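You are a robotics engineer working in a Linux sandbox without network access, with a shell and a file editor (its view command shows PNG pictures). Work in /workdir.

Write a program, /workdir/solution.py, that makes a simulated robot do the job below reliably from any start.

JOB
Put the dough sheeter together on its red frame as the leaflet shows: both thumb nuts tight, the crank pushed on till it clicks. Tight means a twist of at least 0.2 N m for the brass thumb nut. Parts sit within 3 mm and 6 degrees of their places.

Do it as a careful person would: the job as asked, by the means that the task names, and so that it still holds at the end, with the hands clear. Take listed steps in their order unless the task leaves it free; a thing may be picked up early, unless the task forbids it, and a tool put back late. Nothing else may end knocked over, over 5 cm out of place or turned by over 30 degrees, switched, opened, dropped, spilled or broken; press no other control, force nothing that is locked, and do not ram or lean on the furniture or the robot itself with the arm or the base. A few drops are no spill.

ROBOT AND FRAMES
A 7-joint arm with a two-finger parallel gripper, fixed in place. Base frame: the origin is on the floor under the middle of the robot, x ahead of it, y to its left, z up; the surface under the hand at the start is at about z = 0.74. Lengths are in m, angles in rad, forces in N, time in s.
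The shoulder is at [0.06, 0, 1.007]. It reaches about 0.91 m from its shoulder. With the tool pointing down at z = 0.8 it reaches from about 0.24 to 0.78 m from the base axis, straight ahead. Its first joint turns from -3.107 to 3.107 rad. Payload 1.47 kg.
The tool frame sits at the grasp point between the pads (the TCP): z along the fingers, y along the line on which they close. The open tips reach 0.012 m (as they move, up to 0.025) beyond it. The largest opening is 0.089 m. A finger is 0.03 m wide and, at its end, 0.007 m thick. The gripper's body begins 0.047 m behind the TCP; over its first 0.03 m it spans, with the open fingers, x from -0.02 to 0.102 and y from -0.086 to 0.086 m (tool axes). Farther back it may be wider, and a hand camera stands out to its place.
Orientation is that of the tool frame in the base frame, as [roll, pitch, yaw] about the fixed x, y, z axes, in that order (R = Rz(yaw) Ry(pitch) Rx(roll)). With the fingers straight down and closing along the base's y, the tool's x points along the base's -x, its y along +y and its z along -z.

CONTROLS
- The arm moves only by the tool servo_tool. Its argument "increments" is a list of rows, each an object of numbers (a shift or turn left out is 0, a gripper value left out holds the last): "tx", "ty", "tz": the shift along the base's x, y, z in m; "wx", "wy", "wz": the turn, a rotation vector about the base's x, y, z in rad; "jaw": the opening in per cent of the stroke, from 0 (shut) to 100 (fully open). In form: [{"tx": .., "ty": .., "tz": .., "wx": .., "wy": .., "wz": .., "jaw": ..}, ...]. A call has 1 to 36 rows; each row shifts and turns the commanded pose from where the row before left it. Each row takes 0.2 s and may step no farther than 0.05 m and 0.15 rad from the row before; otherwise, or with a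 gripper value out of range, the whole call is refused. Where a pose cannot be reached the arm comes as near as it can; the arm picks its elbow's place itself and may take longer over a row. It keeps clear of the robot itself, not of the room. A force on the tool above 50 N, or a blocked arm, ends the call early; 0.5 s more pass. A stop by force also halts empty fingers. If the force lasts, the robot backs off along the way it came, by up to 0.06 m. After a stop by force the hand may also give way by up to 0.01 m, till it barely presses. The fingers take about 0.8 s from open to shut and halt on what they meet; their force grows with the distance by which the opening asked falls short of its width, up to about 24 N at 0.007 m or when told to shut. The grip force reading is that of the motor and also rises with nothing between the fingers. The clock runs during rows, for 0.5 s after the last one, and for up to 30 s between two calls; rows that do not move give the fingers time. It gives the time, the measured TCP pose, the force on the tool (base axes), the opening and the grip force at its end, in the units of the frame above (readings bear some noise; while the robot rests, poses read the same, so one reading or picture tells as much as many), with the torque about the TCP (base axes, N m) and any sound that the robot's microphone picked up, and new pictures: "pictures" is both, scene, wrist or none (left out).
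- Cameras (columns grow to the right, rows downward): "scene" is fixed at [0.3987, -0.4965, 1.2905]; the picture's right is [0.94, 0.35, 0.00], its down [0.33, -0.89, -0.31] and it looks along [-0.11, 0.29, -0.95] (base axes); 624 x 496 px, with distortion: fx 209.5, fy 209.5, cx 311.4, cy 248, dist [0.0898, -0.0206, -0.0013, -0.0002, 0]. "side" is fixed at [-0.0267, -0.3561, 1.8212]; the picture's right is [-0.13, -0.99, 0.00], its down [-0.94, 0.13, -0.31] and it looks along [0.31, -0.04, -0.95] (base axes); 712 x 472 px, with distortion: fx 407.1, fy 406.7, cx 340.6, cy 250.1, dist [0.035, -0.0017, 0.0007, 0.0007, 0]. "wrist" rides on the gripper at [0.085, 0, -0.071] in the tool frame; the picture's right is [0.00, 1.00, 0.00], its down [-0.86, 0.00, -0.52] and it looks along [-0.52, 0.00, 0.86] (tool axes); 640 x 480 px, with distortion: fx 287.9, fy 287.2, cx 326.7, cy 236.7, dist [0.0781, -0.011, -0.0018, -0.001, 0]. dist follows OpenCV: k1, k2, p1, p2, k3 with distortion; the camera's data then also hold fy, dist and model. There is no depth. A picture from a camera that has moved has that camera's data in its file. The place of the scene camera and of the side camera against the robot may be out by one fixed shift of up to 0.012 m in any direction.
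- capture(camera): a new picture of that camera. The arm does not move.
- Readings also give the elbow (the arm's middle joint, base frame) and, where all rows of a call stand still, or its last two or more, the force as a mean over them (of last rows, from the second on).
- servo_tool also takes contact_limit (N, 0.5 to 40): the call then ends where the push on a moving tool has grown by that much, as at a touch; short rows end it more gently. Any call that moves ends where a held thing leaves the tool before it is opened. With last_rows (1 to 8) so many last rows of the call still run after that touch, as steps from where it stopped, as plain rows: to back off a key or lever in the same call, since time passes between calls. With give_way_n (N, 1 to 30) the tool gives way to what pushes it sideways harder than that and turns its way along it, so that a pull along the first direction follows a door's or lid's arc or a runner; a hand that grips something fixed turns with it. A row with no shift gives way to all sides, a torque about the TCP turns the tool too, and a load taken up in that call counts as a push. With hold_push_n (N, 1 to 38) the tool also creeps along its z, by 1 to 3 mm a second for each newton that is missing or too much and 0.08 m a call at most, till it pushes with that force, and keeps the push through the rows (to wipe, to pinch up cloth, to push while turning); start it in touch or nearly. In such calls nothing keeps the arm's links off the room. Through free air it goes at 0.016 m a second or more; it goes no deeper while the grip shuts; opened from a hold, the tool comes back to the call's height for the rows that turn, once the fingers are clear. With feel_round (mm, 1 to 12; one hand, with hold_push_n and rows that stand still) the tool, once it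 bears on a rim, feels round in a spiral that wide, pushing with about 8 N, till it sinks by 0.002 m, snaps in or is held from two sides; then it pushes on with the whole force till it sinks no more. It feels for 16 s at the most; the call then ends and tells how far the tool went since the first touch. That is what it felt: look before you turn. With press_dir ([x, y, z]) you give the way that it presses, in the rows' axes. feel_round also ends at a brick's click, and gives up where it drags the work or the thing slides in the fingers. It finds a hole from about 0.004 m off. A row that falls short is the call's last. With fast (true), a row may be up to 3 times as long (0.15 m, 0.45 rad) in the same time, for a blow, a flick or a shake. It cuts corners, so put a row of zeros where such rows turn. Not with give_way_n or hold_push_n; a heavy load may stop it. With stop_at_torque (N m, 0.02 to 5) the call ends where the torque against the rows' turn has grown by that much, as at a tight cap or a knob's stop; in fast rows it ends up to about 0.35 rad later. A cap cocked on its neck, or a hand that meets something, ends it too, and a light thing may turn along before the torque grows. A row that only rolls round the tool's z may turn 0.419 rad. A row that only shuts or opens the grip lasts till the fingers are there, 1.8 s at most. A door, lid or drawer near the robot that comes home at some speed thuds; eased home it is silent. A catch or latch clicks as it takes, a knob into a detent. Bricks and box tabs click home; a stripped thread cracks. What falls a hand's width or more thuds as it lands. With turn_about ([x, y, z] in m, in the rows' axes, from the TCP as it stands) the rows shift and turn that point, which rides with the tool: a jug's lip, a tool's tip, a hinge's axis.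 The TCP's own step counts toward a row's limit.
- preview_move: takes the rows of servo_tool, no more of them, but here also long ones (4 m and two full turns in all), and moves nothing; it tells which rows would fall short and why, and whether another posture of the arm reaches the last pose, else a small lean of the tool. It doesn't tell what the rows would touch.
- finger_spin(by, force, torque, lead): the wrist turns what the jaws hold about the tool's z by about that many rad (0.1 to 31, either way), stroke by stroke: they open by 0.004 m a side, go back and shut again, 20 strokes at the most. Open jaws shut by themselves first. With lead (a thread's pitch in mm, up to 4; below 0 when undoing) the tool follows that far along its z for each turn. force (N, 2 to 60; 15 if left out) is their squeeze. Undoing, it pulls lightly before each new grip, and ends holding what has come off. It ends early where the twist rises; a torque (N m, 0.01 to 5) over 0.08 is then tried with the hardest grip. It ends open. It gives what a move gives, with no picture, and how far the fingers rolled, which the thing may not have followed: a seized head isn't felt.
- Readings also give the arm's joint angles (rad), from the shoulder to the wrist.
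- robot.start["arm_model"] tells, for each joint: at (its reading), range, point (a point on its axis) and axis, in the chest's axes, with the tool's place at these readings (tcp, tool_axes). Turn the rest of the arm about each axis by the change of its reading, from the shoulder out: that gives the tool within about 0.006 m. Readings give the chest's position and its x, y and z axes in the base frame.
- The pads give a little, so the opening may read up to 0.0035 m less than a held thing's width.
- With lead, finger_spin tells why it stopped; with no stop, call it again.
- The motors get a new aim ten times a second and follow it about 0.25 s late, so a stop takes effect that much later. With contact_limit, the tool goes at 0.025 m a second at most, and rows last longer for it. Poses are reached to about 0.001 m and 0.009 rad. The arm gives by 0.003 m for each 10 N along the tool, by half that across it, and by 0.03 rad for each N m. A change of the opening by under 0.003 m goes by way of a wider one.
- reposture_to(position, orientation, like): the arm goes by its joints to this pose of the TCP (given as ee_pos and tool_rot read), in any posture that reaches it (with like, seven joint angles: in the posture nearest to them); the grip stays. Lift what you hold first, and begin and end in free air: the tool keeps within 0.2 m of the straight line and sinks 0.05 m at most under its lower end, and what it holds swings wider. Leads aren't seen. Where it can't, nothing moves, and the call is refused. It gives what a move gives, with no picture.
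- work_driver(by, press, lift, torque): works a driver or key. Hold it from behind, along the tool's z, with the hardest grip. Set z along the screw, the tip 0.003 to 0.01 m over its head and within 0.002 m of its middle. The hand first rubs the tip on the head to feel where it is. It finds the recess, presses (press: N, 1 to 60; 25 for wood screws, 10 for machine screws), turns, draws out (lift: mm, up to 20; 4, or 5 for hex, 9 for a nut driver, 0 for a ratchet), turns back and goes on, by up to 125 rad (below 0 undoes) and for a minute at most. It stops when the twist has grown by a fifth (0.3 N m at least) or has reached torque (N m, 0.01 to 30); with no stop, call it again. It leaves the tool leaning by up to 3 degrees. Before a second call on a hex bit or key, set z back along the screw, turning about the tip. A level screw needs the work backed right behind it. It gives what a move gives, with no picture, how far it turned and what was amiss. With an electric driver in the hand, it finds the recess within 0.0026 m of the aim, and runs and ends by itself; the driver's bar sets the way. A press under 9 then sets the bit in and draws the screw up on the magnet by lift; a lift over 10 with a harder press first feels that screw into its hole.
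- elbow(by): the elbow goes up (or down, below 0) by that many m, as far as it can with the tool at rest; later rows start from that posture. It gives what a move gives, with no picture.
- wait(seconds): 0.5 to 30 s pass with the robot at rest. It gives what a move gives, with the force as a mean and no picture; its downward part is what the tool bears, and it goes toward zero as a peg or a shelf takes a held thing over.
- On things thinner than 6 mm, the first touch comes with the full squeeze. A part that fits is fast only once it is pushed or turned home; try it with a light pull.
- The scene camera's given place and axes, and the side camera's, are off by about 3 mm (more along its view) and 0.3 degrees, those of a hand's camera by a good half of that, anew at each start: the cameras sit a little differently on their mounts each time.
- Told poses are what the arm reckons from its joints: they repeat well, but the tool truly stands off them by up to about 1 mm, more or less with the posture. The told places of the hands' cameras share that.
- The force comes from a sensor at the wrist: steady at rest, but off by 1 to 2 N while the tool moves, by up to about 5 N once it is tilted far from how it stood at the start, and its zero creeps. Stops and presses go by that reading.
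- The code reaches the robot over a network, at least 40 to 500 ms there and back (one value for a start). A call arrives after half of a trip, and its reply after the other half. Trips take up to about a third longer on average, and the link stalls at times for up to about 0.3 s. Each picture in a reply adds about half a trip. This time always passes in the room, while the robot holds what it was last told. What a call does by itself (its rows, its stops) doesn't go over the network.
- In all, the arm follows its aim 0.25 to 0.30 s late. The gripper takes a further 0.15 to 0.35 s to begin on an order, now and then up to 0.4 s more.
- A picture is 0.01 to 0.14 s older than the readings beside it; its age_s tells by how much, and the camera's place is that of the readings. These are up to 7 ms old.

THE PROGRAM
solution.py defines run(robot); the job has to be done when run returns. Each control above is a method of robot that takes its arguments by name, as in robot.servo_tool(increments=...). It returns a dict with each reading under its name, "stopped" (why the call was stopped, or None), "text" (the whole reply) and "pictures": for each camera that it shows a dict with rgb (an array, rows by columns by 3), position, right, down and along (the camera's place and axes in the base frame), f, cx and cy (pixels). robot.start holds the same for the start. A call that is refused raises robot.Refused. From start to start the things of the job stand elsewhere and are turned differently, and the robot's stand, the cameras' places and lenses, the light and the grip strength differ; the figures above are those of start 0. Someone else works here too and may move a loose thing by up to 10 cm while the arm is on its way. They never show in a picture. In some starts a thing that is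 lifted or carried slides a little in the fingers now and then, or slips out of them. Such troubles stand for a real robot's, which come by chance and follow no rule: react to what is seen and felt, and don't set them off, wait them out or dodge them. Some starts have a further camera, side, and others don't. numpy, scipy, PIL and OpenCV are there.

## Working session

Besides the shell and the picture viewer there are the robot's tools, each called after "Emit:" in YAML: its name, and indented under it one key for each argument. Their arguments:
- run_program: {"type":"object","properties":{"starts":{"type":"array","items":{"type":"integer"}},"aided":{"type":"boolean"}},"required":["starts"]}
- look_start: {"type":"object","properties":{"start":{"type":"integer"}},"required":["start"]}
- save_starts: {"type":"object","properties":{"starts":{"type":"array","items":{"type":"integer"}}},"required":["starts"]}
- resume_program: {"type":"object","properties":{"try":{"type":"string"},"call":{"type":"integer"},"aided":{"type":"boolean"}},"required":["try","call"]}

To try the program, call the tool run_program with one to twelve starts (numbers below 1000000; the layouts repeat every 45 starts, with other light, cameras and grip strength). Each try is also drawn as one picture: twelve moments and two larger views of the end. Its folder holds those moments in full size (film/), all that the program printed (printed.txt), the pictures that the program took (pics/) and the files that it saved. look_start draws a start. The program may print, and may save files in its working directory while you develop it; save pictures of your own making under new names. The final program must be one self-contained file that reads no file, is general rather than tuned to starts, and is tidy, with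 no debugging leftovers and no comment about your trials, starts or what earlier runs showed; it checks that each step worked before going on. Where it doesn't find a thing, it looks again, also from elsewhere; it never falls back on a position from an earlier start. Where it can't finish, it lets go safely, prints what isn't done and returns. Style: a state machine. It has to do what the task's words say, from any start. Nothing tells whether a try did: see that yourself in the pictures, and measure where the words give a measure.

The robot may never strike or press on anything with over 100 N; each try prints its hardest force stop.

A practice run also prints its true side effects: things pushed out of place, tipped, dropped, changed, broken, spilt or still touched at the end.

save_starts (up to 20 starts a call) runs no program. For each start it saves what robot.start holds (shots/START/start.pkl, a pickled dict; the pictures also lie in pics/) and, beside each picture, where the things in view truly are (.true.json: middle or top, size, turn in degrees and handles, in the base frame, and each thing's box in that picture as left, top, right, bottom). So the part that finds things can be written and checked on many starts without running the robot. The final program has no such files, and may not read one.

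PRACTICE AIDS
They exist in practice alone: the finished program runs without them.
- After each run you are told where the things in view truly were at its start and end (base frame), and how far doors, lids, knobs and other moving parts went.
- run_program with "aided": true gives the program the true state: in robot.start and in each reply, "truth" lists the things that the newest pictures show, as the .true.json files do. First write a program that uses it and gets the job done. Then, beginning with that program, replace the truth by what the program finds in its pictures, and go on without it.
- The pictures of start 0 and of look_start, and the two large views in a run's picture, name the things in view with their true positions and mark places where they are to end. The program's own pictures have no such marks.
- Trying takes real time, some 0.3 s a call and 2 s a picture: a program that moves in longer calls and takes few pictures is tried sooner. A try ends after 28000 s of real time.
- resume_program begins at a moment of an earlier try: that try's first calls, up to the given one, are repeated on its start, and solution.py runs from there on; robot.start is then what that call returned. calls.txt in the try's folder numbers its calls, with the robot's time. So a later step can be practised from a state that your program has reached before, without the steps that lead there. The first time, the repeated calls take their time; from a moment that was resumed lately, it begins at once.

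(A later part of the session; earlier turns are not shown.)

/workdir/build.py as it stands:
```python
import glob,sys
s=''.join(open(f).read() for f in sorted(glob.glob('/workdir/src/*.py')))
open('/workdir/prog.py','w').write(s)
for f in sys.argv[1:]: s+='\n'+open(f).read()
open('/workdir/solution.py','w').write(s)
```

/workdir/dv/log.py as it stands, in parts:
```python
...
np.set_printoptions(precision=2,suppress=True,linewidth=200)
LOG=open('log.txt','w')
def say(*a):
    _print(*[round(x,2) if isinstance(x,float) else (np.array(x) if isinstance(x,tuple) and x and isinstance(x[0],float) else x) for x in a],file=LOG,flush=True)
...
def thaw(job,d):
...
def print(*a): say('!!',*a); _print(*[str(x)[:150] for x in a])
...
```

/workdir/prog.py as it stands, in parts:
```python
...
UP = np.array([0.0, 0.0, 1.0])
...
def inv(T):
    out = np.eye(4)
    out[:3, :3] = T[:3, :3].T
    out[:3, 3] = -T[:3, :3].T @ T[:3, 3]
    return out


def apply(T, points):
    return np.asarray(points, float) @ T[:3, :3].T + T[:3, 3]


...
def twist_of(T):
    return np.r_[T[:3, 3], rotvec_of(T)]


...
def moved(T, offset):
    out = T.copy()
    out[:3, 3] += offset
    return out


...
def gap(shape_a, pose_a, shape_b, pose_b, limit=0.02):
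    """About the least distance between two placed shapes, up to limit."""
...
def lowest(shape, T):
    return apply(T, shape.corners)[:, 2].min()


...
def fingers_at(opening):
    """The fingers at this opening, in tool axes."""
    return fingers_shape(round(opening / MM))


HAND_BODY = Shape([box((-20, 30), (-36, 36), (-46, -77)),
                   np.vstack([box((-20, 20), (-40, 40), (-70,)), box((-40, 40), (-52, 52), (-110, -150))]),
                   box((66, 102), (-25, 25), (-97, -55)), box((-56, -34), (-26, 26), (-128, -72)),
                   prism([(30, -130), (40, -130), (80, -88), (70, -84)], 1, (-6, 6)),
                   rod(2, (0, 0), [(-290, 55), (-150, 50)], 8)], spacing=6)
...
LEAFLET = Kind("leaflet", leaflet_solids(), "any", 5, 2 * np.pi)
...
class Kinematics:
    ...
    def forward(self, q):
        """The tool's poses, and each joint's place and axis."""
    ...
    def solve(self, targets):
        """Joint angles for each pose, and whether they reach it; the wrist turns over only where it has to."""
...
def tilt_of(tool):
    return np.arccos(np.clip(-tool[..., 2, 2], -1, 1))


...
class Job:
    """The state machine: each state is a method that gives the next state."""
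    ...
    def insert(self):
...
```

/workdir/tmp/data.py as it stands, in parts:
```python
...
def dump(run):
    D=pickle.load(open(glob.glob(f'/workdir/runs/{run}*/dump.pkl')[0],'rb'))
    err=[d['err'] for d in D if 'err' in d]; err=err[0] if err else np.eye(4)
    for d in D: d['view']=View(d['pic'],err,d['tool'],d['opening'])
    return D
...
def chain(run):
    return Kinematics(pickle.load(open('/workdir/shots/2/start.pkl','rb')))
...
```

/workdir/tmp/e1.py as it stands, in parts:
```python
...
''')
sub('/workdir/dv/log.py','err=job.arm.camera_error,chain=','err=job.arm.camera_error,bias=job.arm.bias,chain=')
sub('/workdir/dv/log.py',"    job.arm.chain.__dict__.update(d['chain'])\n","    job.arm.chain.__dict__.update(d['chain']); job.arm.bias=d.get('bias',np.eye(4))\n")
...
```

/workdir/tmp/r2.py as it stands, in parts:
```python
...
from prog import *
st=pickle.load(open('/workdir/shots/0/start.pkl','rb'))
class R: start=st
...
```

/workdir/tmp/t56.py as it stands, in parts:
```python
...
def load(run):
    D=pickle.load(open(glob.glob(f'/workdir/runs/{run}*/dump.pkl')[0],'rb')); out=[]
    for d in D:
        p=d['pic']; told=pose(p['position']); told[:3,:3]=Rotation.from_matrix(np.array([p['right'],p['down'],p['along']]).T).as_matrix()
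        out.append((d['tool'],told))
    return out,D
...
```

```bash
cd /workdir; n=$(grep -n "== start_nut" runs/044_start24/log.txt | head -1 | cut -d: -f1); tail -n +$n runs/044_start24/log.txt | cut -c1-420 | head -130
```

```text
== start_nut thumb nut cpu174 MB457
   #250 t742.2 servo17 {'contact_limit': 3, 'give_way_n': 3.0} [365.5 489.  900. ] F [ 0.6 -0.3  0. ] M [0.04 0.09 0.03] w25.3 q357 [ 0.23 -0.11 -0.07] el 1.25  stopped in row 15: TOUCH
   lower [-0.15  0.03  6.2   0.81  9.53 -1.72]
   #251 t743.6 servo1  [365.5 489.  900. ] F [ 0.5 -0.3  0.2] M [0.04 0.09 0.01] w39.6 q357 [ 0.23 -0.11 -0.07] el 1.25  
== tighten thumb nut cpu174 MB457
   #252 t744.9 servo2 {'contact_limit': 6} [365.  487.9 899.4] F [0.5 0.  0. ] M [0.   0.09 0.01] w39.6 q357 [ 0.23 -0.11 -0.07] el 1.25  
   #253 t808.4 finge0 {'by': 20, 'lead': 1.0, 'torque': 0.35} [365.1 487.9 895.7] F [ 0.7 -0.3 -0.1] M [0.04 0.13 0.  ] w38.4 q357 [-0.06  0.03  2.81] el 1.25  fingers rolled: 18.675 | strokes: 7
   #254 t809.5 servo1  [365.1 487.9 895.7] F [ 0.7 -0.3 -0.1] M [0.04 0.13 0.  ] w38.4 q357 [-0.06  0.03  2.81] el 1.25  
   #255 t814.6 servo21 {'contact_limit': 6} [364.8 488.6 896.3] F [ 0.8  0.  -0.2] M [-0.01  0.13  0.  ] w38.4 q357 [ 0.37 -0.18  0.14] el 1.25  
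   #256 t816.2 servo1  [365.3 488.4 896.1] F [ 2.7  1.  -0.2] M [ 0.01  0.04 -0.01] w25.5 q357 [ 0.37 -0.18  0.14] el 1.25  
   #257 t820.3 servo16 {'stop_at_torque': 0.36} [365.1 488.  896. ] F [ 1.2 -3.2  0.5] M [0.08 0.11 0.02] w25.3 q357 [ 0.25 -0.12  0.9 ] el 1.25  
   spun [2. 0. 0.]
   #258 t822.0 servo1  [364.5 488.2 896.4] F [ 0.7 -0.2 -0.1] M [0.03 0.12 0.  ] w37.5 q357 [ 0.25 -0.12  0.9 ] el 1.25  
   #259 t884.8 finge0 {'by': 20, 'lead': 1.0, 'torque': 0.35} [364.9 488.2 895. ] F [ 0.8 -0.3  0. ] M [ 0.04  0.14 -0.01] w38.4 q357 [-0.02  0.    2.75] el 1.25  fingers rolled: 17.628 | strokes: 7
   #260 t885.9 servo1  [364.9 488.2 895. ] F [ 0.8 -0.3  0. ] M [ 0.04  0.13 -0.01] w38.4 q357 [-0.02  0.    2.75] el 1.25  
   #261 t891.1 servo21 {'contact_limit': 6} [365.2 487.9 895.6] F [ 0.6 -0.3  0. ] M [0.03 0.11 0.01] w38.4 q357 [ 0.41 -0.2   0.13] el 1.25  
   #262 t892.6 servo1  [365.2 487.9 895.7] F [ 1.  -0.6  0.1] M [ 0.04  0.12 -0.01] w25.5 q357 [ 0.41 -0.2   0.13] el 1.25  
   #263 t896.7 servo16 {'stop_at_torque': 0.37} [365.4 487.8 895.5] F [ 0.7 -0.4  0.3] M [0.03 0.12 0.06] w25.3 q357 [ 0.28 -0.13  0.88] el 1.25  
   spun [5. 0. 0.]
   #264 t898.4 servo1  [365.4 487.8 895.6] F [ 0.7 -0.3  0.1] M [ 0.04  0.11 -0.01] w37.5 q357 [ 0.28 -0.13  0.88] el 1.25  
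   #265 t926.6 finge0 {'by': 20, 'lead': 1.0, 'torque': 0.35} [364.8 487.9 894.5] F [ 0.7 -0.5  0. ] M [0.05 0.12 0.  ] w38.9 q357 [ 0.3  -0.14  0.77] el 1.25  fingers rolled: 2.566 | strokes: 4 | stopped: the twist at the wrist rose to the torque asked for
   #266 t928.7 servo6  [364.9 487.8 933.9] F [ 0.8 -0.5 -0.1] M [0.06 0.14 0.  ] w38.4 q357 [ 0.31 -0.13  0.76] el 1.26  
   #267 t929.7 servo1  [364.6 487.6 934.5] F [ 0.7 -0.4  0. ] M [ 0.05  0.12 -0.01] w38.4 q357 [ 0.31 -0.13  0.76] el 1.26  
== check thumb nut cpu174 MB457
   #268 t930.8 servo1  [364.6 487.6 934.6] F [ 0.7 -0.4 -0.1] M [0.05 0.12 0.  ] w38.4 q357 [ 0.31 -0.13  0.76] el 1.26 PIC 
   frame 0.65 12.8 [ 0.03  0.09  0.   -0.03 -0.    0.1 ]
   check [0.51 0.57] [  0.32  -0.32   0.79 -29.14  -8.05 -12.22] 98.48
== tick_off thumb nut cpu175 MB457
== choose thumb nut cpu175 MB457
   plan 1.4 grasp 0.0 pick 1.0 tilt 10 open 42 place 0.4 tilt 10
== approach thumb nut cpu175 MB457
   #269 t936.3 servo16  [529.  108.9 817.3] F [ 0.7 -0.2  0. ] M [0.02 0.12 0.01] w41.6 q357 [ 0.4   0.05 -1.98] el 1.27  
   #270 t937.5 servo2  [529.3 109.4 817.5] F [ 0.8 -0.2 -0.1] M [0.02 0.14 0.02] w41.6 q357 [ 0.4   0.07 -1.98] el 1.27 PIC 
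   look 0.56 [-0.04  1.05  0.    0.   -0.01 24.42]
   plan 1.4 grasp 0.0 pick 1.0 tilt 10 open 42 place 0.4 tilt 10
== grasp thumb nut cpu176 MB457
   #271 t939.6 servo1  [528.6 110.2 797.1] F [ 0.7 -0.2  0. ] M [0.01 0.12 0.02] w41.6 q357 [ 0.39  0.03 -1.98] el 1.26  
   #272 t941.7 servo6 {'contact_limit': 8} [529.4 110.7 769.5] F [ 0.6 -0.3 -0.1] M [0.03 0.11 0.01] w41.6 q357 [ 0.38  0.01 -1.99] el 1.25  
   #273 t943.7 servo1  [529.6 110.6 769.8] F [ 0.9 -0.1  0.1] M [0.03 0.12 0.01] w26.0 q357 [ 0.38  0.02 -1.99] el 1.25  
   #274 t945.9 servo7  [529.6 110.6 809.2] F [ 0.7 -0.4 -0.4] M [0.04 0.12 0.01] w26.0 q357 [ 0.41  0.05 -2.  ] el 1.27 PIC 
== carry thumb nut cpu176 MB457
   held 0.57 [-0.22  0.33 -0.22 -0.44 -0.11 -0.08] [0.57 0.52 0.51 0.51 0.5 ]
   #275 t951.2 servo18  [518.2 544.1 948.9] F [ 0.9 -0.5 -0.6] M [0.07 0.15 0.01] w26.0 q357 [ 0.11 -0.14  0.3 ] el 1.18 PIC 
== align thumb nut cpu177 MB457
   held 0.53 [ 0.03 -0.21  0.02 -0.42 -0.13 -0.1 ] [0.53 0.46 0.47 0.46 0.44]
   frame 0.55 112.41 [-0.23  0.24  0.02 -0.06  0.   -0.3 ]
   miss [ 0.87 -0.63 55.44  5.53  3.62  0.58]
   #276 t954.7 servo8 {'contact_limit': 8} [520.5 544.1 914.1] F [ 0.8 -0.4 -0.4] M [0.06 0.13 0.02] w26.0 q357 [ 0.11 -0.14  0.3 ] el 1.17 PIC 
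   held 0.51 [ 0.11  0.14  0.1  -0.38 -0.13 -0.09] [0.51 0.45 0.44 0.44 0.43]
   frame 0.52 117.88 [ 0.08  0.21 -0.   -0.03 -0.01 -0.01]
   miss [-0.97  0.58 20.53  2.99 -6.5   1.15]
   #277 t956.9 servo2 {'contact_limit': 8} [518.9 544.  915.1] F [ 0.9 -0.4 -0.4] M [0.05 0.16 0.02] w26.0 q357 [ 0.12 -0.13  0.3 ] el 1.18  
== start_nut thumb nut cpu179 MB457
   #278 t961.2 servo17 {'contact_limit': 3, 'give_way_n': 3.0} [518.8 543.3 899.8] F [ 0.8 -0.3  0.4] M [0.11 0.15 0.03] w26.0 q357 [ 0.11 -0.14  0.32] el 1.18  stopped in row 17: TOUCH
   lower [ 0.5   0.07  6.26 -3.08  5.52 -6.76]
   #279 t962.9 servo1  [518.8 543.3 899.8] F [ 0.7 -0.5  0.1] M [0.07 0.11 0.02] w40.0 q357 [ 0.11 -0.14  0.32] el 1.18  
== tighten thumb nut cpu179 MB457
   #280 t964.1 servo2 {'contact_limit': 6} [520.4 544.2 898.3] F [ 0.8 -0.2  0. ] M [0.02 0.13 0.  ] w40.0 q357 [ 0.13 -0.11  0.28] el 1.13  
   #281 t1030.1 finge0 {'by': 20, 'lead': 1.0, 'torque': 0.35} [520.3 545.1 894. ] F [ 0.8 -0.6  0.2] M [0.07 0.13 0.01] w39.1 q357 [-0.25  0.21  2.78] el 1.13  fingers rolled: 18.326 | strokes: 7
   #282 t1031.8 servo1  [520.3 545.1 893.9] F [ 0.7 -0.4  0.1] M [0.05 0.12 0.01] w38.4 q357 [-0.25  0.21  2.78] el 1.13  
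   #283 t1036.8 servo21 {'contact_limit': 6} [520.3 543.7 895.9] F [ 0.7 -0.4  0.1] M [0.04 0.11 0.01] w38.4 q357 [ 0.17 -0.15  0.13] el 1.13  
   #284 t1038.5 servo1  [520.2 543.9 896.2] F [0.1 0.5 0.4] M [0.05 0.14 0.  ] w26.0 q357 [ 0.17 -0.15  0.13] el 1.13  
   #285 t1042.6 servo16 {'stop_at_torque': 0.36} [520.4 544.5 896. ] F [1.1 0.8 0.3] M [0.   0.12 0.  ] w26.0 q357 [ 0.05 -0.04  0.89] el 1.13  
   spun [-1.  0.  0.]
   #286 t1044.0 servo1  [520.7 544.  895.9] F [ 0.9 -0.5  0.2] M [0.06 0.14 0.  ] w38.0 q357 [ 0.05 -0.04  0.89] el 1.13  
   #287 t1107.9 finge0 {'by': 20, 'lead': 1.0, 'torque': 0.35} [521.  545.5 892.2] F [ 1.  -0.5  0.1] M [0.06 0.15 0.  ] w39.1 q357 [-0.24  0.21  2.74] el 1.12  fingers rolled: 17.628 | strokes: 7
   #288 t1109.7 servo1  [521.  545.5 892.3] F [ 1.  -0.4  0.1] M [0.05 0.16 0.  ] w38.4 q357 [-0.24  0.21  2.74] el 1.12  
   #289 t1115.0 servo22 {'contact_limit': 6} [520.3 544.1 896.2] F [ 1.1 -0.8  0.2] M [0.09 0.16 0.01] w38.4 q357 [ 0.18 -0.15  0.12] el 1.13  
   #290 t1116.6 servo1  [520.3 544.1 895.9] F [ 0.8 -0.5  0.3] M [0.07 0.14 0.01] w25.5 q357 [ 0.18 -0.15  0.12] el 1.13  
   #291 t1120.7 servo16 {'stop_at_torque': 0.35} [519.7 544.2 895.6] F [2.4 1.3 0.2] M [-0.08  0.12  0.01] w25.3 q357 [ 0.05 -0.05  0.89] el 1.13  
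   spun [0. 0. 0.]
   #292 t1122.2 servo1  [519.8 544.2 895.7] F [ 0.9 -0.4  0.2] M [0.05 0.14 0.01] w37.5 q357 [ 0.06 -0.04  0.88] el 1.13  
   #293 t1190.8 finge0 {'by': 20, 'lead': 1.0, 'torque': 0.35} [520.1 545.5 896.2] F [ 0.8 -0.4  0.2] M [0.05 0.13 0.01] w38.9 q357 [-0.13  0.11  1.99] el 1.12  fingers rolled: 13.718 | strokes: 7
   #294 t1191.9 servo1  [520.2 545.5 896.2] F [ 0.7 -0.4  0.1] M [0.04 0.11 0.01] w38.9 q357 [-0.13  0.11  1.99] el 1.12  
   #295 t1195.9 servo15 {'contact_limit': 6} [520.5 543.7 896.1] F [ 0.8 -0.2  0.1] M [0.02 0.13 0.01] w38.9 q357 [ 0.17 -0.15  0.09] el 1.13  
   #296 t1197.5 servo1  [520.3 544.1 896. ] F [0.4 0.5 0.3] M [0.13 0.2  0.04] w25.5 q357 [ 0.17 -0.15  0.09] el 1.13  
   #297 t1202.4 servo16 {'stop_at_torque': 0.32} [520.1 544.3 895.9] F [ 0.5 -0.2  0.5] M [0.02 0.11 0.07] w26.0 q357 [ 0.05 -0.05  0.85] el 1.13  
   spun [6. 0. 0.]
   #298 t1204.1 servo1  [520.  544.3 895.9] F [ 0.8 -0.3  0.3] M [0.03 0.12 0.01] w38.0 q357 [ 0.05 -0.05  0.85] el 1.13  
   #299 t1274.7 finge0 {'by': 20, 'lead': 1.0, 'torque': 0.35} [520.  546.3 897.6] F [ 0.9 -0.4  0.3] M [0.04 0.14 0.01] w39.1 q357 [-0.23  0.2   2.68] el 1.12  fingers rolled: 17.628 | strokes: 7
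   #300 t1276.5 servo1  [520.  546.3 897.5] F [ 1.  -0.4  0.4] M [0.05 0.16 0.02] w38.0 q357 [-0.23  0.2   2.68] el 1.12  
   #301 t1281.5 servo21 {'contact_limit': 6} [521.5 544.4 896.3] F [ 0.8 -0.3  0.4] M [0.02 0.15 0.02] w38.0 q357 [ 0.17 -0.14  0.11] el 1.12  
   #302 t1283.0 servo1  [521.2 544.8 895.9] F [0.6 0.2 0.4] M [-0.05  0.11  0.04] w25.5 q357 [ 0.17 -0.14  0.11] el 1.12  
   #303 t1288.0 servo16 {'stop_at_torque': 0.33} [520.3 544.5 895.9] F [-1.6 -1.5  0.7] M [-0.06  0.12  0.06] w26.0 q357 [ 0.05 -0.04  0.88] el 1.12  
   spun [4. 0. 0.]
   #304 t1289.5 servo1  [520.7 544.4 896.1] F [ 0.8 -0.3  0.2] M [0.03 0.13 0.01] w38.0 q357 [ 0.05 -0.04  0.88] el 1.12  
   #305 t1356.6 finge0 {'by': 20, 'lead': 1.0, 'torque': 0.35} [520.8 545.1 896.1] F [ 1.1 -0.5  0.2] M [0.06 0.17 0.02] w39.1 q357 [-0.23  0.2   2.7 ] el 1.12  fingers rolled: 17.628 | strokes: 7
   #306 t1358.4 servo1  [520.8 545.2 896.1] F [ 1.  -0.6  0.1] M [0.07 0.16 0.02] w38.0 q357 [-0.23  0.2   2.7 ] el 1.12  
   #307 t1363.5 servo21 {'contact_limit': 6} [520.6 544.2 896.4] F [ 1.  -0.4  0.6] M [0.04 0.15 0.03] w38.0 q357 [ 0.18 -0.15  0.13] el 1.13  
   #308 t1365.2 servo1  [520.4 544.  895.4] F [1.1 0.3 0.2] M [0.08 0.12 0.06] w25.3 q357 [ 0.18 -0.15  0.13] el 1.13  
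   #309 t1370.1 servo16 {'stop_at_torque': 0.32} [520.2 544.1 895.3] F [-0.9 -1.2  0.9] M [-0.07  0.19  0.06] w26.0 q357 [ 0.05 -0.05  0.89] el 1.13  
   spun [3. 0. 0.]
   #310 t1371.8 servo1  [520.2 544.  895.4] F [ 0.8 -0.4  0.1] M [0.05 0.12 0.02] w38.0 q357 [ 0.06 -0.04  0.89] el 1.13  
   #311 t1423.2 finge0 {'by': 20, 'lead': 1.0, 'torque': 0.35} [520.  544.2 896.1] F [ 1.1 -0.4  0.2] M [0.05 0.17 0.02] w40.0 q357 [ 0.13 -0.12  0.37] el 1.13  fingers rolled: 5.288 | strokes: 7 | stopped: it turns too hard, or the strokes slip, at about 0.33 N m
   #312 t1425.3 servo1  [520.  544.2 896. ] F [ 1.1 -0.5  0.2] M [0.06 0.17 0.02] w38.4 q357 [ 0.13 -0.12  0.37] el 1.13  
   #313 t1427.2 servo5 {'contact_limit': 6} [521.4 543.8 895.9] F [ 1.  -0.4  0.2] M [0.05 0.16 0.02] w38.4 q357 [ 0.19 -0.16  0.01] el 1.13  
   #314 t1428.9 servo1  [520.7 544.2 895.9] F [0.3 0.2 0.5] M [ 0.08  0.26 -0.03] w25.5 q357 [ 0.19 -0.15  0.01] el 1.13  
   #315 t1434.2 servo16 {'stop_at_torque': 0.4} [520.5 544.2 895.8] F [ 0.4 -0.5  0.7] M [0.03 0.18 0.17] w26.0 q357 [ 0.07 -0.06  0.78] el 1.13  
   spun [15.  0.  0.]
   #316 t1435.6 servo1  [520.5 544.2 895.8] F [ 1.1 -0.4  0.3] M [0.05 0.18 0.02] w38.0 q357 [ 0.07 -0.06  0.78] el 1.13  
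   #317 t1502.4 finge0 {'by': 20, 'lead': 1.0, 'torque': 0.35} [521.3 543.8 897.9] F [ 1.1 -0.6  0.4] M [0.08 0.17 0.02] w40.0 q357 [-0.25  0.22  2.77] el 1.13  fingers rolled: 11.519 | strokes: 9
   #318 t1504.0 servo1  [521.4 543.8 897.9] F [ 1.1 -0.5  0.4] M [0.06 0.17 0.02] w37.5 q357 [-0.25  0.22  2.77] el 1.13  
   #319 t1509.2 servo21 {'contact_limit': 6} [520.1 544.  894.8] F [ 1.4 -0.5  0.2] M [0.05 0.22 0.03] w37.5 q357 [ 0.17 -0.15  0.13] el 1.13  
   #320 t1510.9 servo1  [520.1 543.8 895.1] F [1.2 0.6 0.3] M [0.05 0.09 0.06] w25.3 q357 [ 0.17 -0.15  0.13] el 1.13  
   #321 t1515.8 servo16 {'stop_at_torque': 0.32} [519.7 544.3 895.1] F [-0.8 -0.9  0.7] M [-0.01  0.19  0.12] w26.0 q357 [ 0.05 -0.04  0.89] el 1.12  
   spun [9. 0. 0.]
   #322 t1517.4 servo1  [520.4 544.  895.7] F [ 1.2 -0.6  0.3] M [0.08 0.18 0.02] w38.4 q357 [ 0.05 -0.04  0.89] el 1.13  
!! thumb nut, tighten: it does not get tight
== recover thumb nut cpu179 MB457
   #323 t1519.0 servo3  [520.2 544.  929.4] F [ 1.2 -0.7  0.1] M [0.1  0.19 0.02] w38.0 q357 [ 0.05 -0.04  0.89] el 1.12  
== tighten thumb nut cpu179 MB457
!! thumb nut, tighten: no clear way for the hand
== recover thumb nut cpu180 MB457
   #324 t1520.5 servo1  [520.2 543.9 930.7] F [ 1.3 -0.6  0.3] M [0.08 0.21 0.03] w38.4 q357 [ 0.05 -0.04  0.89] el 1.12  
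== tighten thumb nut cpu180 MB457
!! thumb nut, tighten: no clear way for the hand
== recover thumb nut cpu180 MB457
   #325 t1522.0 servo1  [520.2 543.9 930.7] F [ 1.3 -0.5  0.3] M [0.06 0.2  0.02] w38.0 q357 [ 0.05 -0.04  0.89] el 1.12  
== tighten thumb nut cpu180 MB457
!! thumb nut, tighten: no clear way for the hand
== recover thumb nut cpu181 MB457
   #326 t1523.6 servo1  [520.2 543.9 930.7] F [ 1.3 -0.5  0.2] M [0.06 0.2  0.02] w38.0 q357 [ 0.05 -0.04  0.89] el 1.12  
== tighten thumb nut cpu181 MB457
!! thumb nut, tighten: no clear way for the hand
== recover thumb nut cpu181 MB457
   #327 t1525.1 servo1  [520.2 543.9 930.7] F [ 1.3 -0.5  0.3] M [0.06 0.2  0.02] w38.4 q357 [ 0.05 -0.04  0.89] el 1.12  
== tighten thumb nut cpu181 MB457
!! thumb nut, tighten: no clear way for the hand
!! left: [('thumb nut', 1), ('crank', 1)]
```

```bash
cd /workdir; n=$(grep -n "== start_nut" runs/044_start69/log.txt | tail -1 | cut -d: -f1); tail -n +$n runs/044_start69/log.txt | cut -c1-380 | head -70; ls runs/044_start69/st_* runs/044_start24/st_* | tail -30 | tr '\n' ' '
```

```text
== start_nut thumb nut cpu217 MB458
   #305 t1003.2 servo17 {'contact_limit': 3, 'give_way_n': 3.0} [519.1 543.6 897.9] F [-0.5  0.4  0.2] M [-0.02 -0.02 -0.01] w26.1 q357 [ 0.07 -0.11  0.3 ] el 1.17  stopped in row 16: TOUCH
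   lower [-0.17 -0.17  6.34 -8.71  1.42 -3.62]
   #306 t1004.4 servo1  [519.1 543.6 897.9] F [-0.3  0.6  0.2] M [-0.08 -0.03 -0.01] w39.9 q357 [ 0.07 -0.11  0.3 ] el 1.17  
== tighten thumb nut cpu217 MB458
   #307 t1005.4 servo2 {'contact_limit': 6} [520.4 543.6 898.8] F [-0.4  0.6 -0.4] M [-0.1  -0.04 -0.01] w39.9 q357 [ 0.09 -0.07  0.27] el 1.13  
   #308 t1069.5 finge0 {'by': 20, 'lead': 1.0, 'torque': 0.35} [520.8 544.6 893.9] F [-0.6  0.4 -0.2] M [-0.04 -0.06  0.  ] w39.3 q357 [-0.26  0.21  2.8 ] el 1.12  fingers rolled: 18.326 | strokes: 7
   #309 t1070.9 servo1  [520.7 544.6 893.8] F [-0.4  0.4 -0.2] M [-0.05 -0.05  0.  ] w38.3 q357 [-0.26  0.21  2.8 ] el 1.12  
   #310 t1075.7 servo21 {'contact_limit': 6} [520.7 543.6 896.2] F [-0.3  0.7 -0.2] M [-0.11 -0.02 -0.01] w38.3 q357 [ 0.17 -0.15  0.12] el 1.13  
   #311 t1077.1 servo1  [520.4 543.9 896.7] F [-0.9  0.9  0.1] M [-0.03  0.01  0.  ] w26.1 q357 [ 0.17 -0.15  0.12] el 1.13  
   #312 t1080.9 servo16 {'stop_at_torque': 0.33999999999999997} [520.1 544.2 896.3] F [-2.   1.9  0.1] M [-0.16 -0.01  0.02] w26.1 q357 [ 0.05 -0.05  0.89] el 1.13  
   spun [3. 0. 0.]
   #313 t1082.1 servo1  [520.8 543.5 895.8] F [-0.4  0.3 -0.3] M [-0.03 -0.05  0.  ] w38.0 q357 [ 0.05 -0.05  0.89] el 1.13  
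   #314 t1147.3 finge0 {'by': 20, 'lead': 1.0, 'torque': 0.35} [520.7 544.9 892.6] F [-0.5  0.3 -0.2] M [-0.04 -0.07  0.  ] w39.3 q357 [-0.23  0.2   2.73] el 1.12  fingers rolled: 17.628 | strokes: 7
   #315 t1148.7 servo1  [520.7 544.9 892.6] F [-0.7  0.3 -0.2] M [-0.05 -0.09  0.  ] w38.3 q357 [-0.23  0.2   2.73] el 1.12  
   #316 t1153.7 servo22 {'contact_limit': 6} [520.4 543.6 895.2] F [-0.4 -0.1 -0.5] M [ 0.   -0.06  0.01] w38.3 q357 [ 0.18 -0.15  0.13] el 1.13  
   #317 t1154.9 servo1  [520.4 544.  896. ] F [-0.5  0.1  0.4] M [-0.02 -0.04 -0.01] w25.7 q357 [ 0.18 -0.15  0.13] el 1.13  
   #318 t1158.7 servo16 {'stop_at_torque': 0.37} [519.9 544.3 895.7] F [ 0.2  1.4 -0.2] M [-0.05 -0.1   0.03] w25.7 q357 [ 0.06 -0.05  0.89] el 1.13  
   spun [2. 0. 0.]
   #319 t1160.1 servo1  [519.9 544.3 895.7] F [-0.6  0.4 -0.3] M [-0.05 -0.09 -0.01] w38.3 q357 [ 0.06 -0.05  0.89] el 1.13  
   #320 t1189.8 finge0 {'by': 20, 'lead': 1.0, 'torque': 0.35} [520.2 544.1 896.8] F [-0.5  0.3 -0.1] M [-0.03 -0.06  0.  ] w38.9 q357 [ 0.11 -0.1   0.49] el 1.13  fingers rolled: 3.77 | strokes: 4 | stopped: the twist at the wrist rose to the torque asked for
   #321 t1191.7 servo6  [520.3 544.3 936.6] F [-0.7  0.2  0.3] M [-0.02 -0.09  0.  ] w38.9 q357 [ 0.11 -0.1   0.48] el 1.12  
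   #322 t1192.5 servo1  [520.1 544.1 936.3] F [-0.5  0.3 -0.1] M [-0.03 -0.06  0.  ] w38.9 q357 [ 0.11 -0.1   0.48] el 1.12  
== check thumb nut cpu218 MB458
   #323 t1193.3 servo1  [520.2 544.1 936.4] F [-0.5  0.4 -0.3] M [-0.05 -0.07 -0.01] w38.9 q357 [ 0.11 -0.1   0.48] el 1.12 PIC 
   frame 0.5 115.8 [-0.16 -0.03 -0.02  0.02 -0.03 -0.34]
   check [0.58 0.6 ] [  0.66   0.35   1.63 -11.66 -16.51   7.14] 100.25
== tick_off thumb nut cpu219 MB458
== choose thumb nut cpu219 MB458
   plan 8.4 grasp 0.0 pick 0.0 tilt 0 open 34 place 8.3 tilt 0
== approach crank cpu220 MB458
!! crank, approach: no clear way for the hand
   plan 8.4 grasp 0.0 pick 0.0 tilt 0 open 34 place 8.3 tilt 0
== recover crank cpu221 MB458
   #324 t1197.2 servo1  [520.2 544.2 936.4] F [-0.5  0.3 -0.2] M [-0.04 -0.06  0.  ] w38.9 q357 [ 0.11 -0.1   0.48] el 1.12  
== choose crank cpu221 MB458
   plan 8.4 grasp 0.0 pick 0.0 tilt 0 open 34 place 8.3 tilt 0
== approach crank cpu223 MB458
!! crank, approach: no clear way for the hand
   plan 8.4 grasp 0.0 pick 0.0 tilt 0 open 34 place 8.3 tilt 0
== recover crank cpu223 MB458
   #325 t1200.6 servo1  [520.2 544.1 936.4] F [-0.4  0.2 -0.2] M [-0.03 -0.06  0.  ] w38.9 q357 [ 0.11 -0.1   0.48] el 1.12  
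== choose crank cpu223 MB458
   plan 8.4 grasp 0.0 pick 0.0 tilt 0 open 34 place 8.3 tilt 0
== approach crank cpu225 MB458
!! crank, approach: no clear way for the hand
   plan 8.4 grasp 0.0 pick 0.0 tilt 0 open 34 place 8.3 tilt 0
== recover crank cpu225 MB458
   #326 t1203.5 servo1  [520.2 544.1 936.4] F [-0.6  0.3 -0.2] M [-0.03 -0.09  0.  ] w38.9 q357 [ 0.11 -0.1   0.48] el 1.12  
== choose crank cpu225 MB458
   plan 8.4 grasp 0.0 pick 0.0 tilt 0 open 34 place 8.3 tilt 0
== approach crank cpu227 MB458
!! crank, approach: no clear way for the hand
   plan 8.4 grasp 0.0 pick 0.0 tilt 0 open 34 place 8.3 tilt 0
== recover crank cpu227 MB458
   #327 t1206.3 servo1  [520.2 544.2 936.4] F [-0.3  0.3 -0.1] M [-0.04 -0.04  0.  ] w38.9 q357 [ 0.11 -0.1   0.48] el 1.12  
== choose crank cpu227 MB458
   plan 8.4 grasp 0.0 pick 0.0 tilt 0 open 34 place 8.3 tilt 0
== approach crank cpu229 MB458
!! crank, approach: no clear way for the hand
   plan 8.4 grasp 0.0 pick 0.0 tilt 0 open 34 place 8.3 tilt 0
== recover crank cpu230 MB458
   #328 t1209.3 servo1  [520.2 544.1 936.4] F [-0.5  0.3 -0.1] M [-0.04 -0.07  0.01] w38.9 q357 [ 0.11 -0.1   0.48] el 1.12  
== choose crank cpu230 MB458
   plan 8.4 grasp 0.0 pick 0.0 tilt 0 open 34 place 8.3 tilt 0
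== approach crank cpu232 MB458
!! crank, approach: no clear way for the hand
   plan 8.4 grasp 0.0 pick 0.0 tilt 0 open 34 place 8.3 tilt 0
== recover crank cpu232 MB458
   #329 t1212.9 servo1  [520.2 544.1 936.4] F [-0.5  0.4  0. ] M [-0.03 -0.05  0.  ] w38.9 q357 [ 0.11 -0.1   0.48] el 1.12  
runs/044_start69/st_186.pkl runs/044_start69/st_192.pkl runs/044_start69/st_201.pkl runs/044_start69/st_208.pkl runs/044_start69/st_217.pkl runs/044_start69/st_224.pkl runs/044_start69/st_227.pkl runs/044_start69/st_233.pkl runs/044_start69/st_247.pkl runs/044_start69/st_256.pkl runs/044_start69/st_262.pkl runs/044_start69/st_271.pkl runs/044_start69/st_295.pkl runs/044_start69/st_304.pkl runs/044_start69/st_323.pkl runs/044_start69/st_324.pkl runs/044_start69/st_325.pkl runs/044_start69/st_326.pkl runs/044_start69/st_327.pkl runs/044_start69/st_328.pkl runs/044_start69/st_329.pkl runs/044_start69/st_33.pkl runs/044_start69/st_330.pkl runs/044_start69/st_42.pkl runs/044_start69/st_49.pkl runs/044_start69/st_58.pkl runs/044_start69/st_67.pkl runs/044_start69/st_76.pkl runs/044_start69/st_85.pkl runs/044_start69/st_94.pkl 
```

```bash
cd /workdir; grep -h "too hard" runs/0[234]*/log.txt | sed 's/.*fingers rolled/rolled/' | cut -c1-140 | head -30; ls runs | tail -32 | tr '\n' ' '; for r in runs/037* runs/038*; do echo $r; grep -E "stop_at_torque|spun|finge0" $r/log.txt | cut -c1-260 | head -24; done
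```

```text
rolled: 5.847 | strokes: 6 | stopped: it turns too hard, or the strokes slip, at about 0.33 N m
rolled: 11.956 | strokes: 8 | stopped: it turns too hard, or the strokes slip, at about 0.31 N m
rolled: 4.503 | strokes: 4 | stopped: it turns too hard, or the strokes slip, at about 0.28 N m
rolled: 4.677 | strokes: 4 | stopped: it turns too hard, or the strokes slip, at about 0.32 N m
rolled: 4.276 | strokes: 4 | stopped: it turns too hard, or the strokes slip, at about 0.31 N m
rolled: 3.211 | strokes: 4 | stopped: it turns too hard, or the strokes slip, at about 0.34 N m
rolled: 5.288 | strokes: 7 | stopped: it turns too hard, or the strokes slip, at about 0.33 N m
035_start14 035_start4 036_start12 036_start15 036_start16 036_start17 036_start18 036_start19 037_start17 038_start45 038_start46 038_start48 038_start51 038_start53 038_start62 039_start46 039_start48 039_start51 039_start53 039_start56 039_start58 040_start51 041_start51 042_start51 043_start20 043_start21 043_start22 043_start23 043_start24 043_start25 044_start24 044_start69 runs/037_start17
   #246 t774.1 finge0 {'by': 20, 'lead': 1.0, 'torque': 0.35} [ 459.1 -415.6  896.2] F [-0.1  0.4  0.5] M [-0.06 -0.04 -0.01] w38.4 q357 [-0.82  0.45  2.99] el 1.24  fingers rolled: 18.85 | strokes: 7
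   #250 t785.5 servo12 {'stop_at_torque': 0.35} [ 459.4 -415.3  895.7] F [-0.3  0.2  0.8] M [-0.03 -0.04  0.  ] w25.6 q357 [-0.42  0.2   0.76] el 1.25  
   spun [1. 0. 0.]
   #252 t851.2 finge0 {'by': 20, 'lead': 1.0, 'torque': 0.35} [ 459.7 -415.5  892.5] F [-0.3  0.1  0.7] M [ 0.   -0.06 -0.01] w39.6 q357 [-0.86  0.48  3.03] el 1.23  fingers rolled: 18.151 | strokes: 7
   #256 t863.9 servo12 {'stop_at_torque': 0.35} [ 459.4 -415.7  895.8] F [-0.6  0.3  0.7] M [-0.02 -0.07  0.07] w25.6 q357 [-0.45  0.21  0.76] el 1.25  
   spun [8. 0. 0.]
   #258 t928.5 finge0 {'by': 20, 'lead': 1.0, 'torque': 0.35} [ 459.  -415.9  896.2] F [-0.3 -0.1  0.7] M [ 0.01 -0.05 -0.01] w39.6 q357 [-0.58  0.3   1.53] el 1.25  fingers rolled: 9.599 | strokes: 7
   #262 t938.8 servo12 {'stop_at_torque': 0.35} [ 459.2 -415.3  895.8] F [ 0.7 -1.   0.6] M [-0.03  0.    0.33] w25.6 q357 [-0.43  0.21  0.64] el 1.25  
   spun [40.  0.  0.]
   #279 t1036.3 finge0 {'by': 20, 'lead': 1.0, 'torque': 0.35} [ 402.8 -259.1  897.3] F [-0.4 -0.3  0.7] M [ 0.04 -0.08  0.  ] w38.4 q357 [-0.26 -0.02  2.58] el 1.3  fingers rolled: 17.977 | strokes: 7
   #283 t1046.7 servo12 {'stop_at_torque': 0.35} [ 402.4 -258.7  895.7] F [-0.1 -0.1  0.7] M [ 0.03 -0.06  0.01] w25.2 q357 [-0.3  -0.01  0.59] el 1.3  
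   spun [2. 0. 0.]
   #285 t1111.0 finge0 {'by': 20, 'lead': 1.0, 'torque': 0.35} [ 402.6 -259.3  892.9] F [-0.2 -0.2  0.7] M [ 0.03 -0.04  0.01] w38.4 q357 [-0.28  0.    2.68] el 1.3  fingers rolled: 17.802 | strokes: 7
   #289 t1121.9 servo12 {'stop_at_torque': 0.35} [ 402.4 -258.9  895.8] F [-0.1 -0.3  0.6] M [ 0.04 -0.06 -0.02] w25.2 q357 [-0.32 -0.02  0.61] el 1.3  
   spun [4. 0. 0.]
   #291 t1183.4 finge0 {'by': 20, 'lead': 1.0, 'torque': 0.35} [ 402.6 -259.6  895.3] F [-0.5 -0.2  0.5] M [ 0.03 -0.09  0.  ] w39.2 q357 [-0.39 -0.01 -2.13] el 1.3  fingers rolled: 7.453 | strokes: 8 | stopped: the twist at the wrist rose to the torque asked 
   #295 t1193.9 servo12 {'stop_at_torque': 0.35} [ 402.5 -258.8  895.8] F [ 0.2 -0.1  0.3] M [ 0.01 -0.06 -0.04] w25.6 q357 [-0.32 -0.02  0.38] el 1.3  stopped in row 9: the torque grew by the amount asked; the commanded pose is now the measured one
   spun [0. 0. 0.]
   #297 t1223.7 finge0 {'by': 20, 'lead': 1.0, 'torque': 0.35} [ 402.8 -259.3  895.5] F [-0.4 -0.3  0.5] M [ 0.05 -0.07  0.  ] w38.8 q357 [-0.32 -0.02  0.37] el 1.3  fingers rolled: 3.072 | strokes: 4 | stopped: the twist at the wrist rose to the torque asked 
   #301 t1231.0 servo12 {'stop_at_torque': 0.35} [ 402.7 -259.1  895.5] F [ 0.5 -0.2  0.4] M [ 0.04 -0.07  0.  ] w25.6 q357 [-0.32 -0.01  0.38] el 1.3  stopped in row 9: the torque grew by the amount asked; the commanded pose is now the measured one
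   spun [6. 0. 0.]
   #303 t1308.4 finge0 {'by': 20, 'lead': 1.0, 'torque': 0.35} [ 402.8 -259.4  895. ] F [-0.6 -0.4  0.4] M [ 0.06 -0.1  -0.01] w38.4 q357 [-0.33 -0.02 -0.76] el 1.3  fingers rolled: 11.345 | strokes: 9 | stopped: the twist at the wrist rose to the torque asked
   #307 t1315.7 servo12 {'stop_at_torque': 0.35} [ 402.3 -258.9  895.3] F [-0.4 -0.3  0.3] M [ 0.05 -0.07 -0.02] w25.2 q357 [-0.31 -0.02  0.29] el 1.3  stopped in row 7: the torque grew by the amount asked; the commanded pose is now the measured one
   spun [0. 0. 0.]
runs/038_start45
runs/038_start46
runs/038_start48
runs/038_start51
runs/038_start53
runs/038_start62
```

```bash
cd /workdir; grep -H "finge0" runs/03[56]*/log.txt | sed -E 's/runs\/(...)_start([0-9]+).*finge0 (\{[^}]*\}).*M (\[[^]]*\]).*fingers rolled/\1 \2 rolled/' | cut -c1-120
```

```text
035 10 rolled: 18.675 | strokes: 7
035 10 rolled: 15.708 | strokes: 6
035 10 rolled: 11.275 | strokes: 8 | stopped: the twist at the wrist rose to the torque asked for
035 10 rolled: 19.199 | strokes: 7
035 10 rolled: 15.533 | strokes: 6
035 10 rolled: 4.381 | strokes: 5 | stopped: the twist at the wrist rose to the torque asked for
035 11 rolled: 17.628 | strokes: 7
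035 11 rolled: 15.708 | strokes: 6
035 11 rolled: 9.896 | strokes: 8 | stopped: the twist at the wrist rose to the torque asked for
035 11 rolled: 18.675 | strokes: 7
035 11 rolled: 15.708 | strokes: 6
035 11 rolled: 11.345 | strokes: 6
035 11 rolled: 6.458 | strokes: 6 | stopped: the twist at the wrist rose to the torque asked for
035 13 rolled: 18.5 | strokes: 7
035 13 rolled: 15.708 | strokes: 6
035 13 rolled: 10.332 | strokes: 6 | stopped: the twist at the wrist rose to the torque asked for
035 13 rolled: 19.897 | strokes: 7
035 13 rolled: 15.708 | strokes: 6
035 13 rolled: 3.875 | strokes: 4 | stopped: the twist at the wrist rose to the torque asked for
035 14 rolled: 18.5 | strokes: 7
035 14 rolled: 15.708 | strokes: 6
035 14 rolled: 3.578 | strokes: 5 | stopped: the twist at the wrist rose to the torque asked for
035 14 rolled: 19.897 | strokes: 7
035 14 rolled: 15.708 | strokes: 6
035 14 rolled: 6.336 | strokes: 8
035 14 rolled: 6.842 | strokes: 6 | stopped: the twist at the wrist rose to the torque asked for
035 4 rolled: 17.802 | strokes: 7
035 4 rolled: 15.533 | strokes: 6
035 4 rolled: 12.601 | strokes: 9
035 4 rolled: 13.212 | strokes: 8
035 4 rolled: 8.884 | strokes: 8 | stopped: the twist at the wrist rose to the torque asked for
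035 4 rolled: 18.326 | strokes: 7
035 4 rolled: 15.708 | strokes: 6
035 4 rolled: 5.847 | strokes: 6 | stopped: it turns too hard, or the strokes slip, at about 0.33 N m
035 4 rolled: 12.13 | strokes: 7
035 4 rolled: 2.897 | strokes: 4 | stopped: the twist at the wrist rose to the torque asked for
036 12 rolled: 18.5 | strokes: 7
036 12 rolled: 16.232 | strokes: 6
036 12 rolled: 5.114 | strokes: 4 | stopped: the twist at the wrist rose to the torque asked for
036 12 rolled: 18.675 | strokes: 7
036 12 rolled: 15.708 | strokes: 6
036 12 rolled: 11.956 | strokes: 8 | stopped: it turns too hard, or the strokes slip, at about 0.31 N m
036 12 rolled: 6.231 | strokes: 4 | stopped: the twist at the wrist rose to the torque asked for
036 15 rolled: 18.151 | strokes: 7
036 15 rolled: 15.708 | strokes: 6
036 15 rolled: 10.193 | strokes: 9
036 15 rolled: 6.493 | strokes: 5 | stopped: the twist at the wrist rose to the torque asked for
036 15 rolled: 18.5 | strokes: 7
036 15 rolled: 15.708 | strokes: 6
036 15 rolled: 4.032 | strokes: 5 | stopped: the twist at the wrist rose to the torque asked for
036 16 rolled: 19.024 | strokes: 7
036 16 rolled: 15.533 | strokes: 6
036 16 rolled: 11.502 | strokes: 8
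036 16 rolled: 9.425 | strokes: 7
036 16 rolled: 16.93 | strokes: 6
036 16 rolled: 4.503 | strokes: 4 | stopped: it turns too hard, or the strokes slip, at about 0.28 N m
036 16 rolled: 14.818 | strokes: 7
036 16 rolled: 8.36 | strokes: 7
036 16 rolled: 14.661 | strokes: 6
036 16 rolled: 11.589 | strokes: 6
036 16 rolled: 13.579 | strokes: 9
036 16 rolled: 12.636 | strokes: 6
036 16 rolled: 5.323 | strokes: 8
036 16 rolled: 14.731 | strokes: 8
036 16 rolled: 10.978 | strokes: 9
036 16 rolled: 1.082 | strokes: 3 | stopped: the twist at the wrist rose to the torque asked for
036 16 rolled: 18.151 | strokes: 7
036 16 rolled: 15.708 | strokes: 6
036 16 rolled: 4.677 | strokes: 4 | stopped: it turns too hard, or the strokes slip, at about 0.32 N m
036 16 rolled: 16.93 | strokes: 6
036 16 rolled: 8.343 | strokes: 7
036 16 rolled: 1.082 | strokes: 3 | stopped: the twist at the wrist rose to the torque asked for
036 17 rolled: 18.85 | strokes: 7
036 17 rolled: 15.708 | strokes: 6
036 17 rolled: 7.33 | strokes: 7
036 17 rolled: 0.035 | strokes: 5 | stopped: the arm has no room for the strokes
036 17 rolled: 0.035 | strokes: 5 | stopped: the arm has no room for the strokes
036 17 rolled: 0.035 | strokes: 5 | stopped: the arm has no room for the strokes
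036 17 rolled: 8.884 | strokes: 9
036 17 rolled: 12.043 | strokes: 7
036 17 rolled: 5.149 | strokes: 5 | stopped: the twist at the wrist rose to the torque asked for
036 17 rolled: 17.977 | strokes: 7
036 17 rolled: 15.708 | strokes: 6
036 17 rolled: 11.327 | strokes: 8
036 17 rolled: 14.783 | strokes: 9
036 17 rolled: 0.017 | strokes: 2 | stopped: the twist at the wrist rose to the torque asked for
036 18 rolled: 18.5 | strokes: 7
036 18 rolled: 16.057 | strokes: 6
036 18 rolled: 8.116 | strokes: 8 | stopped: the twist at the wrist rose to the torque asked for
036 18 rolled: 18.151 | strokes: 7
036 18 rolled: 15.708 | strokes: 6
036 18 rolled: 4.067 | strokes: 5 | stopped: the twist at the wrist rose to the torque asked for
036 19 rolled: 18.85 | strokes: 7
036 19 rolled: 15.708 | strokes: 6
036 19 rolled: 9.425 | strokes: 7
036 19 rolled: 15.708 | strokes: 6
036 19 rolled: 10.629 | strokes: 7 | stopped: the twist at the wrist rose to the torque asked for
036 19 rolled: 18.5 | strokes: 7
036 19 rolled: 15.708 | strokes: 6
036 19 rolled: 4.276 | strokes: 4 | stopped: it turns too hard, or the strokes slip, at about 0.31 N m
036 19 rolled: 6.528 | strokes: 6 | stopped: the twist at the wrist rose to the torque asked for
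```

```bash
cd /workdir; python3 build.py; cat > tmp/r3.py <<'E'
import sys,pickle; sys.path.insert(0,'/workdir')
exec(open('/workdir/prog.py').read()); 
src=open('/workdir/dv/log.py').read().replace("open('log.txt','w')","sys.stdout"); exec(src)
st=pickle.load(open('/workdir/shots/0/start.pkl','rb'))
class R: start=st
job=Job(R); d=pickle.load(open('/workdir/runs/044_start69/st_323.pkl','rb')); thaw(job,d)
D=pickle.load(open('/workdir/runs/044_start69/dump.pkl','rb')); T=D[-1]['tool']; op=D[-1]['opening']; del D
pickle.dump((T,op),open('/workdir/tmp/t69.pkl','wb'))
print(T[:3,3],tilt_of(T),op)
for t in job.scene.things:
    for nm,sh in (('fing',fingers_at(op)),('body',HAND_BODY)):
        g=[gap(sh,moved(T,h*UP),t.shape,t.pose) for h in (0,0.03,0.06,0.1)]
        if min(g)<0.02: say(t.kind.name,nm,np.array(g)*1000)
for h in (0,0.03,0.06,0.1,0.2):
    q,ok=job.arm.chain.solve([moved(T,h*UP)]); F=job.arm.chain.forward(q)[0][0]; say(h,q[0],ok,twist_of(inv(moved(T,h*UP))@F)*1000,[(t.kind.name,round(gap(HAND_BODY,F,t.shape,t.pose)*1000)) for t in job.scene.things if t.kind is LEAFLET])
pick=job.plan.pick; top = apply(job.part.pose, job.part.shape.corners)[:, 2].max()
target = moved(pick.tool, (top + 0.035 - lowest(fingers_at(pick.opening), pick.tool)) * UP)
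say(target[:3,3],job.arm.chain.solve([target]))
for t in job.scene.things:
    for nm,sh in (('fing',fingers_at(op)),('body',HAND_BODY)):
        g=[gap(sh,moved(target,h*UP),t.shape,t.pose) for h in (0,0.03,0.06,0.1)]
        if min(g)<0.02: say('target',t.kind.name,nm,np.array(g)*1000)
E
OMP_NUM_THREADS=1 python3 tmp/r3.py
```

```text
!! [0.52 0.54 0.94] 0.06 0.04
[0.52 0.54 0.94] 0.05956759881457011 0.0389
0 [ 0.87  0.99 -0.    0.72 -0.    1.45  0.45] [False] [-17.93   8.7   32.86 -35.1  -72.12  -0.07] [('leaflet', 20)]
0.03 [ 0.87  1.   -0.    0.72 -0.    1.55  0.45] [False] [ -44.39   21.54   73.31  -84.21 -173.     -0.17] [('leaflet', 20)]
0.06 [ 0.87  1.06 -0.    0.72 -0.    1.68  0.45] [False] [ -85.14   41.31  138.29 -165.71 -340.44   -0.32] [('leaflet', 20)]
0.1 [ 0.87  1.03 -0.    0.72 -0.    1.85  0.45] [False] [-121.68   59.09  154.27 -227.61 -467.58   -0.44] [('leaflet', 20)]
0.2 [ 0.88  1.66  0.    0.72 -0.08  2.99  0.36] [False] [ -350.64   177.08   288.38 -1002.81 -2051.56   -25.81] [('leaflet', 20)]
[0.73 0.17 0.86] (array([[ 0.25,  0.9 , -0.  ,  1.  , -0.  ,  1.24, -0.96]]), array([ True]))
```

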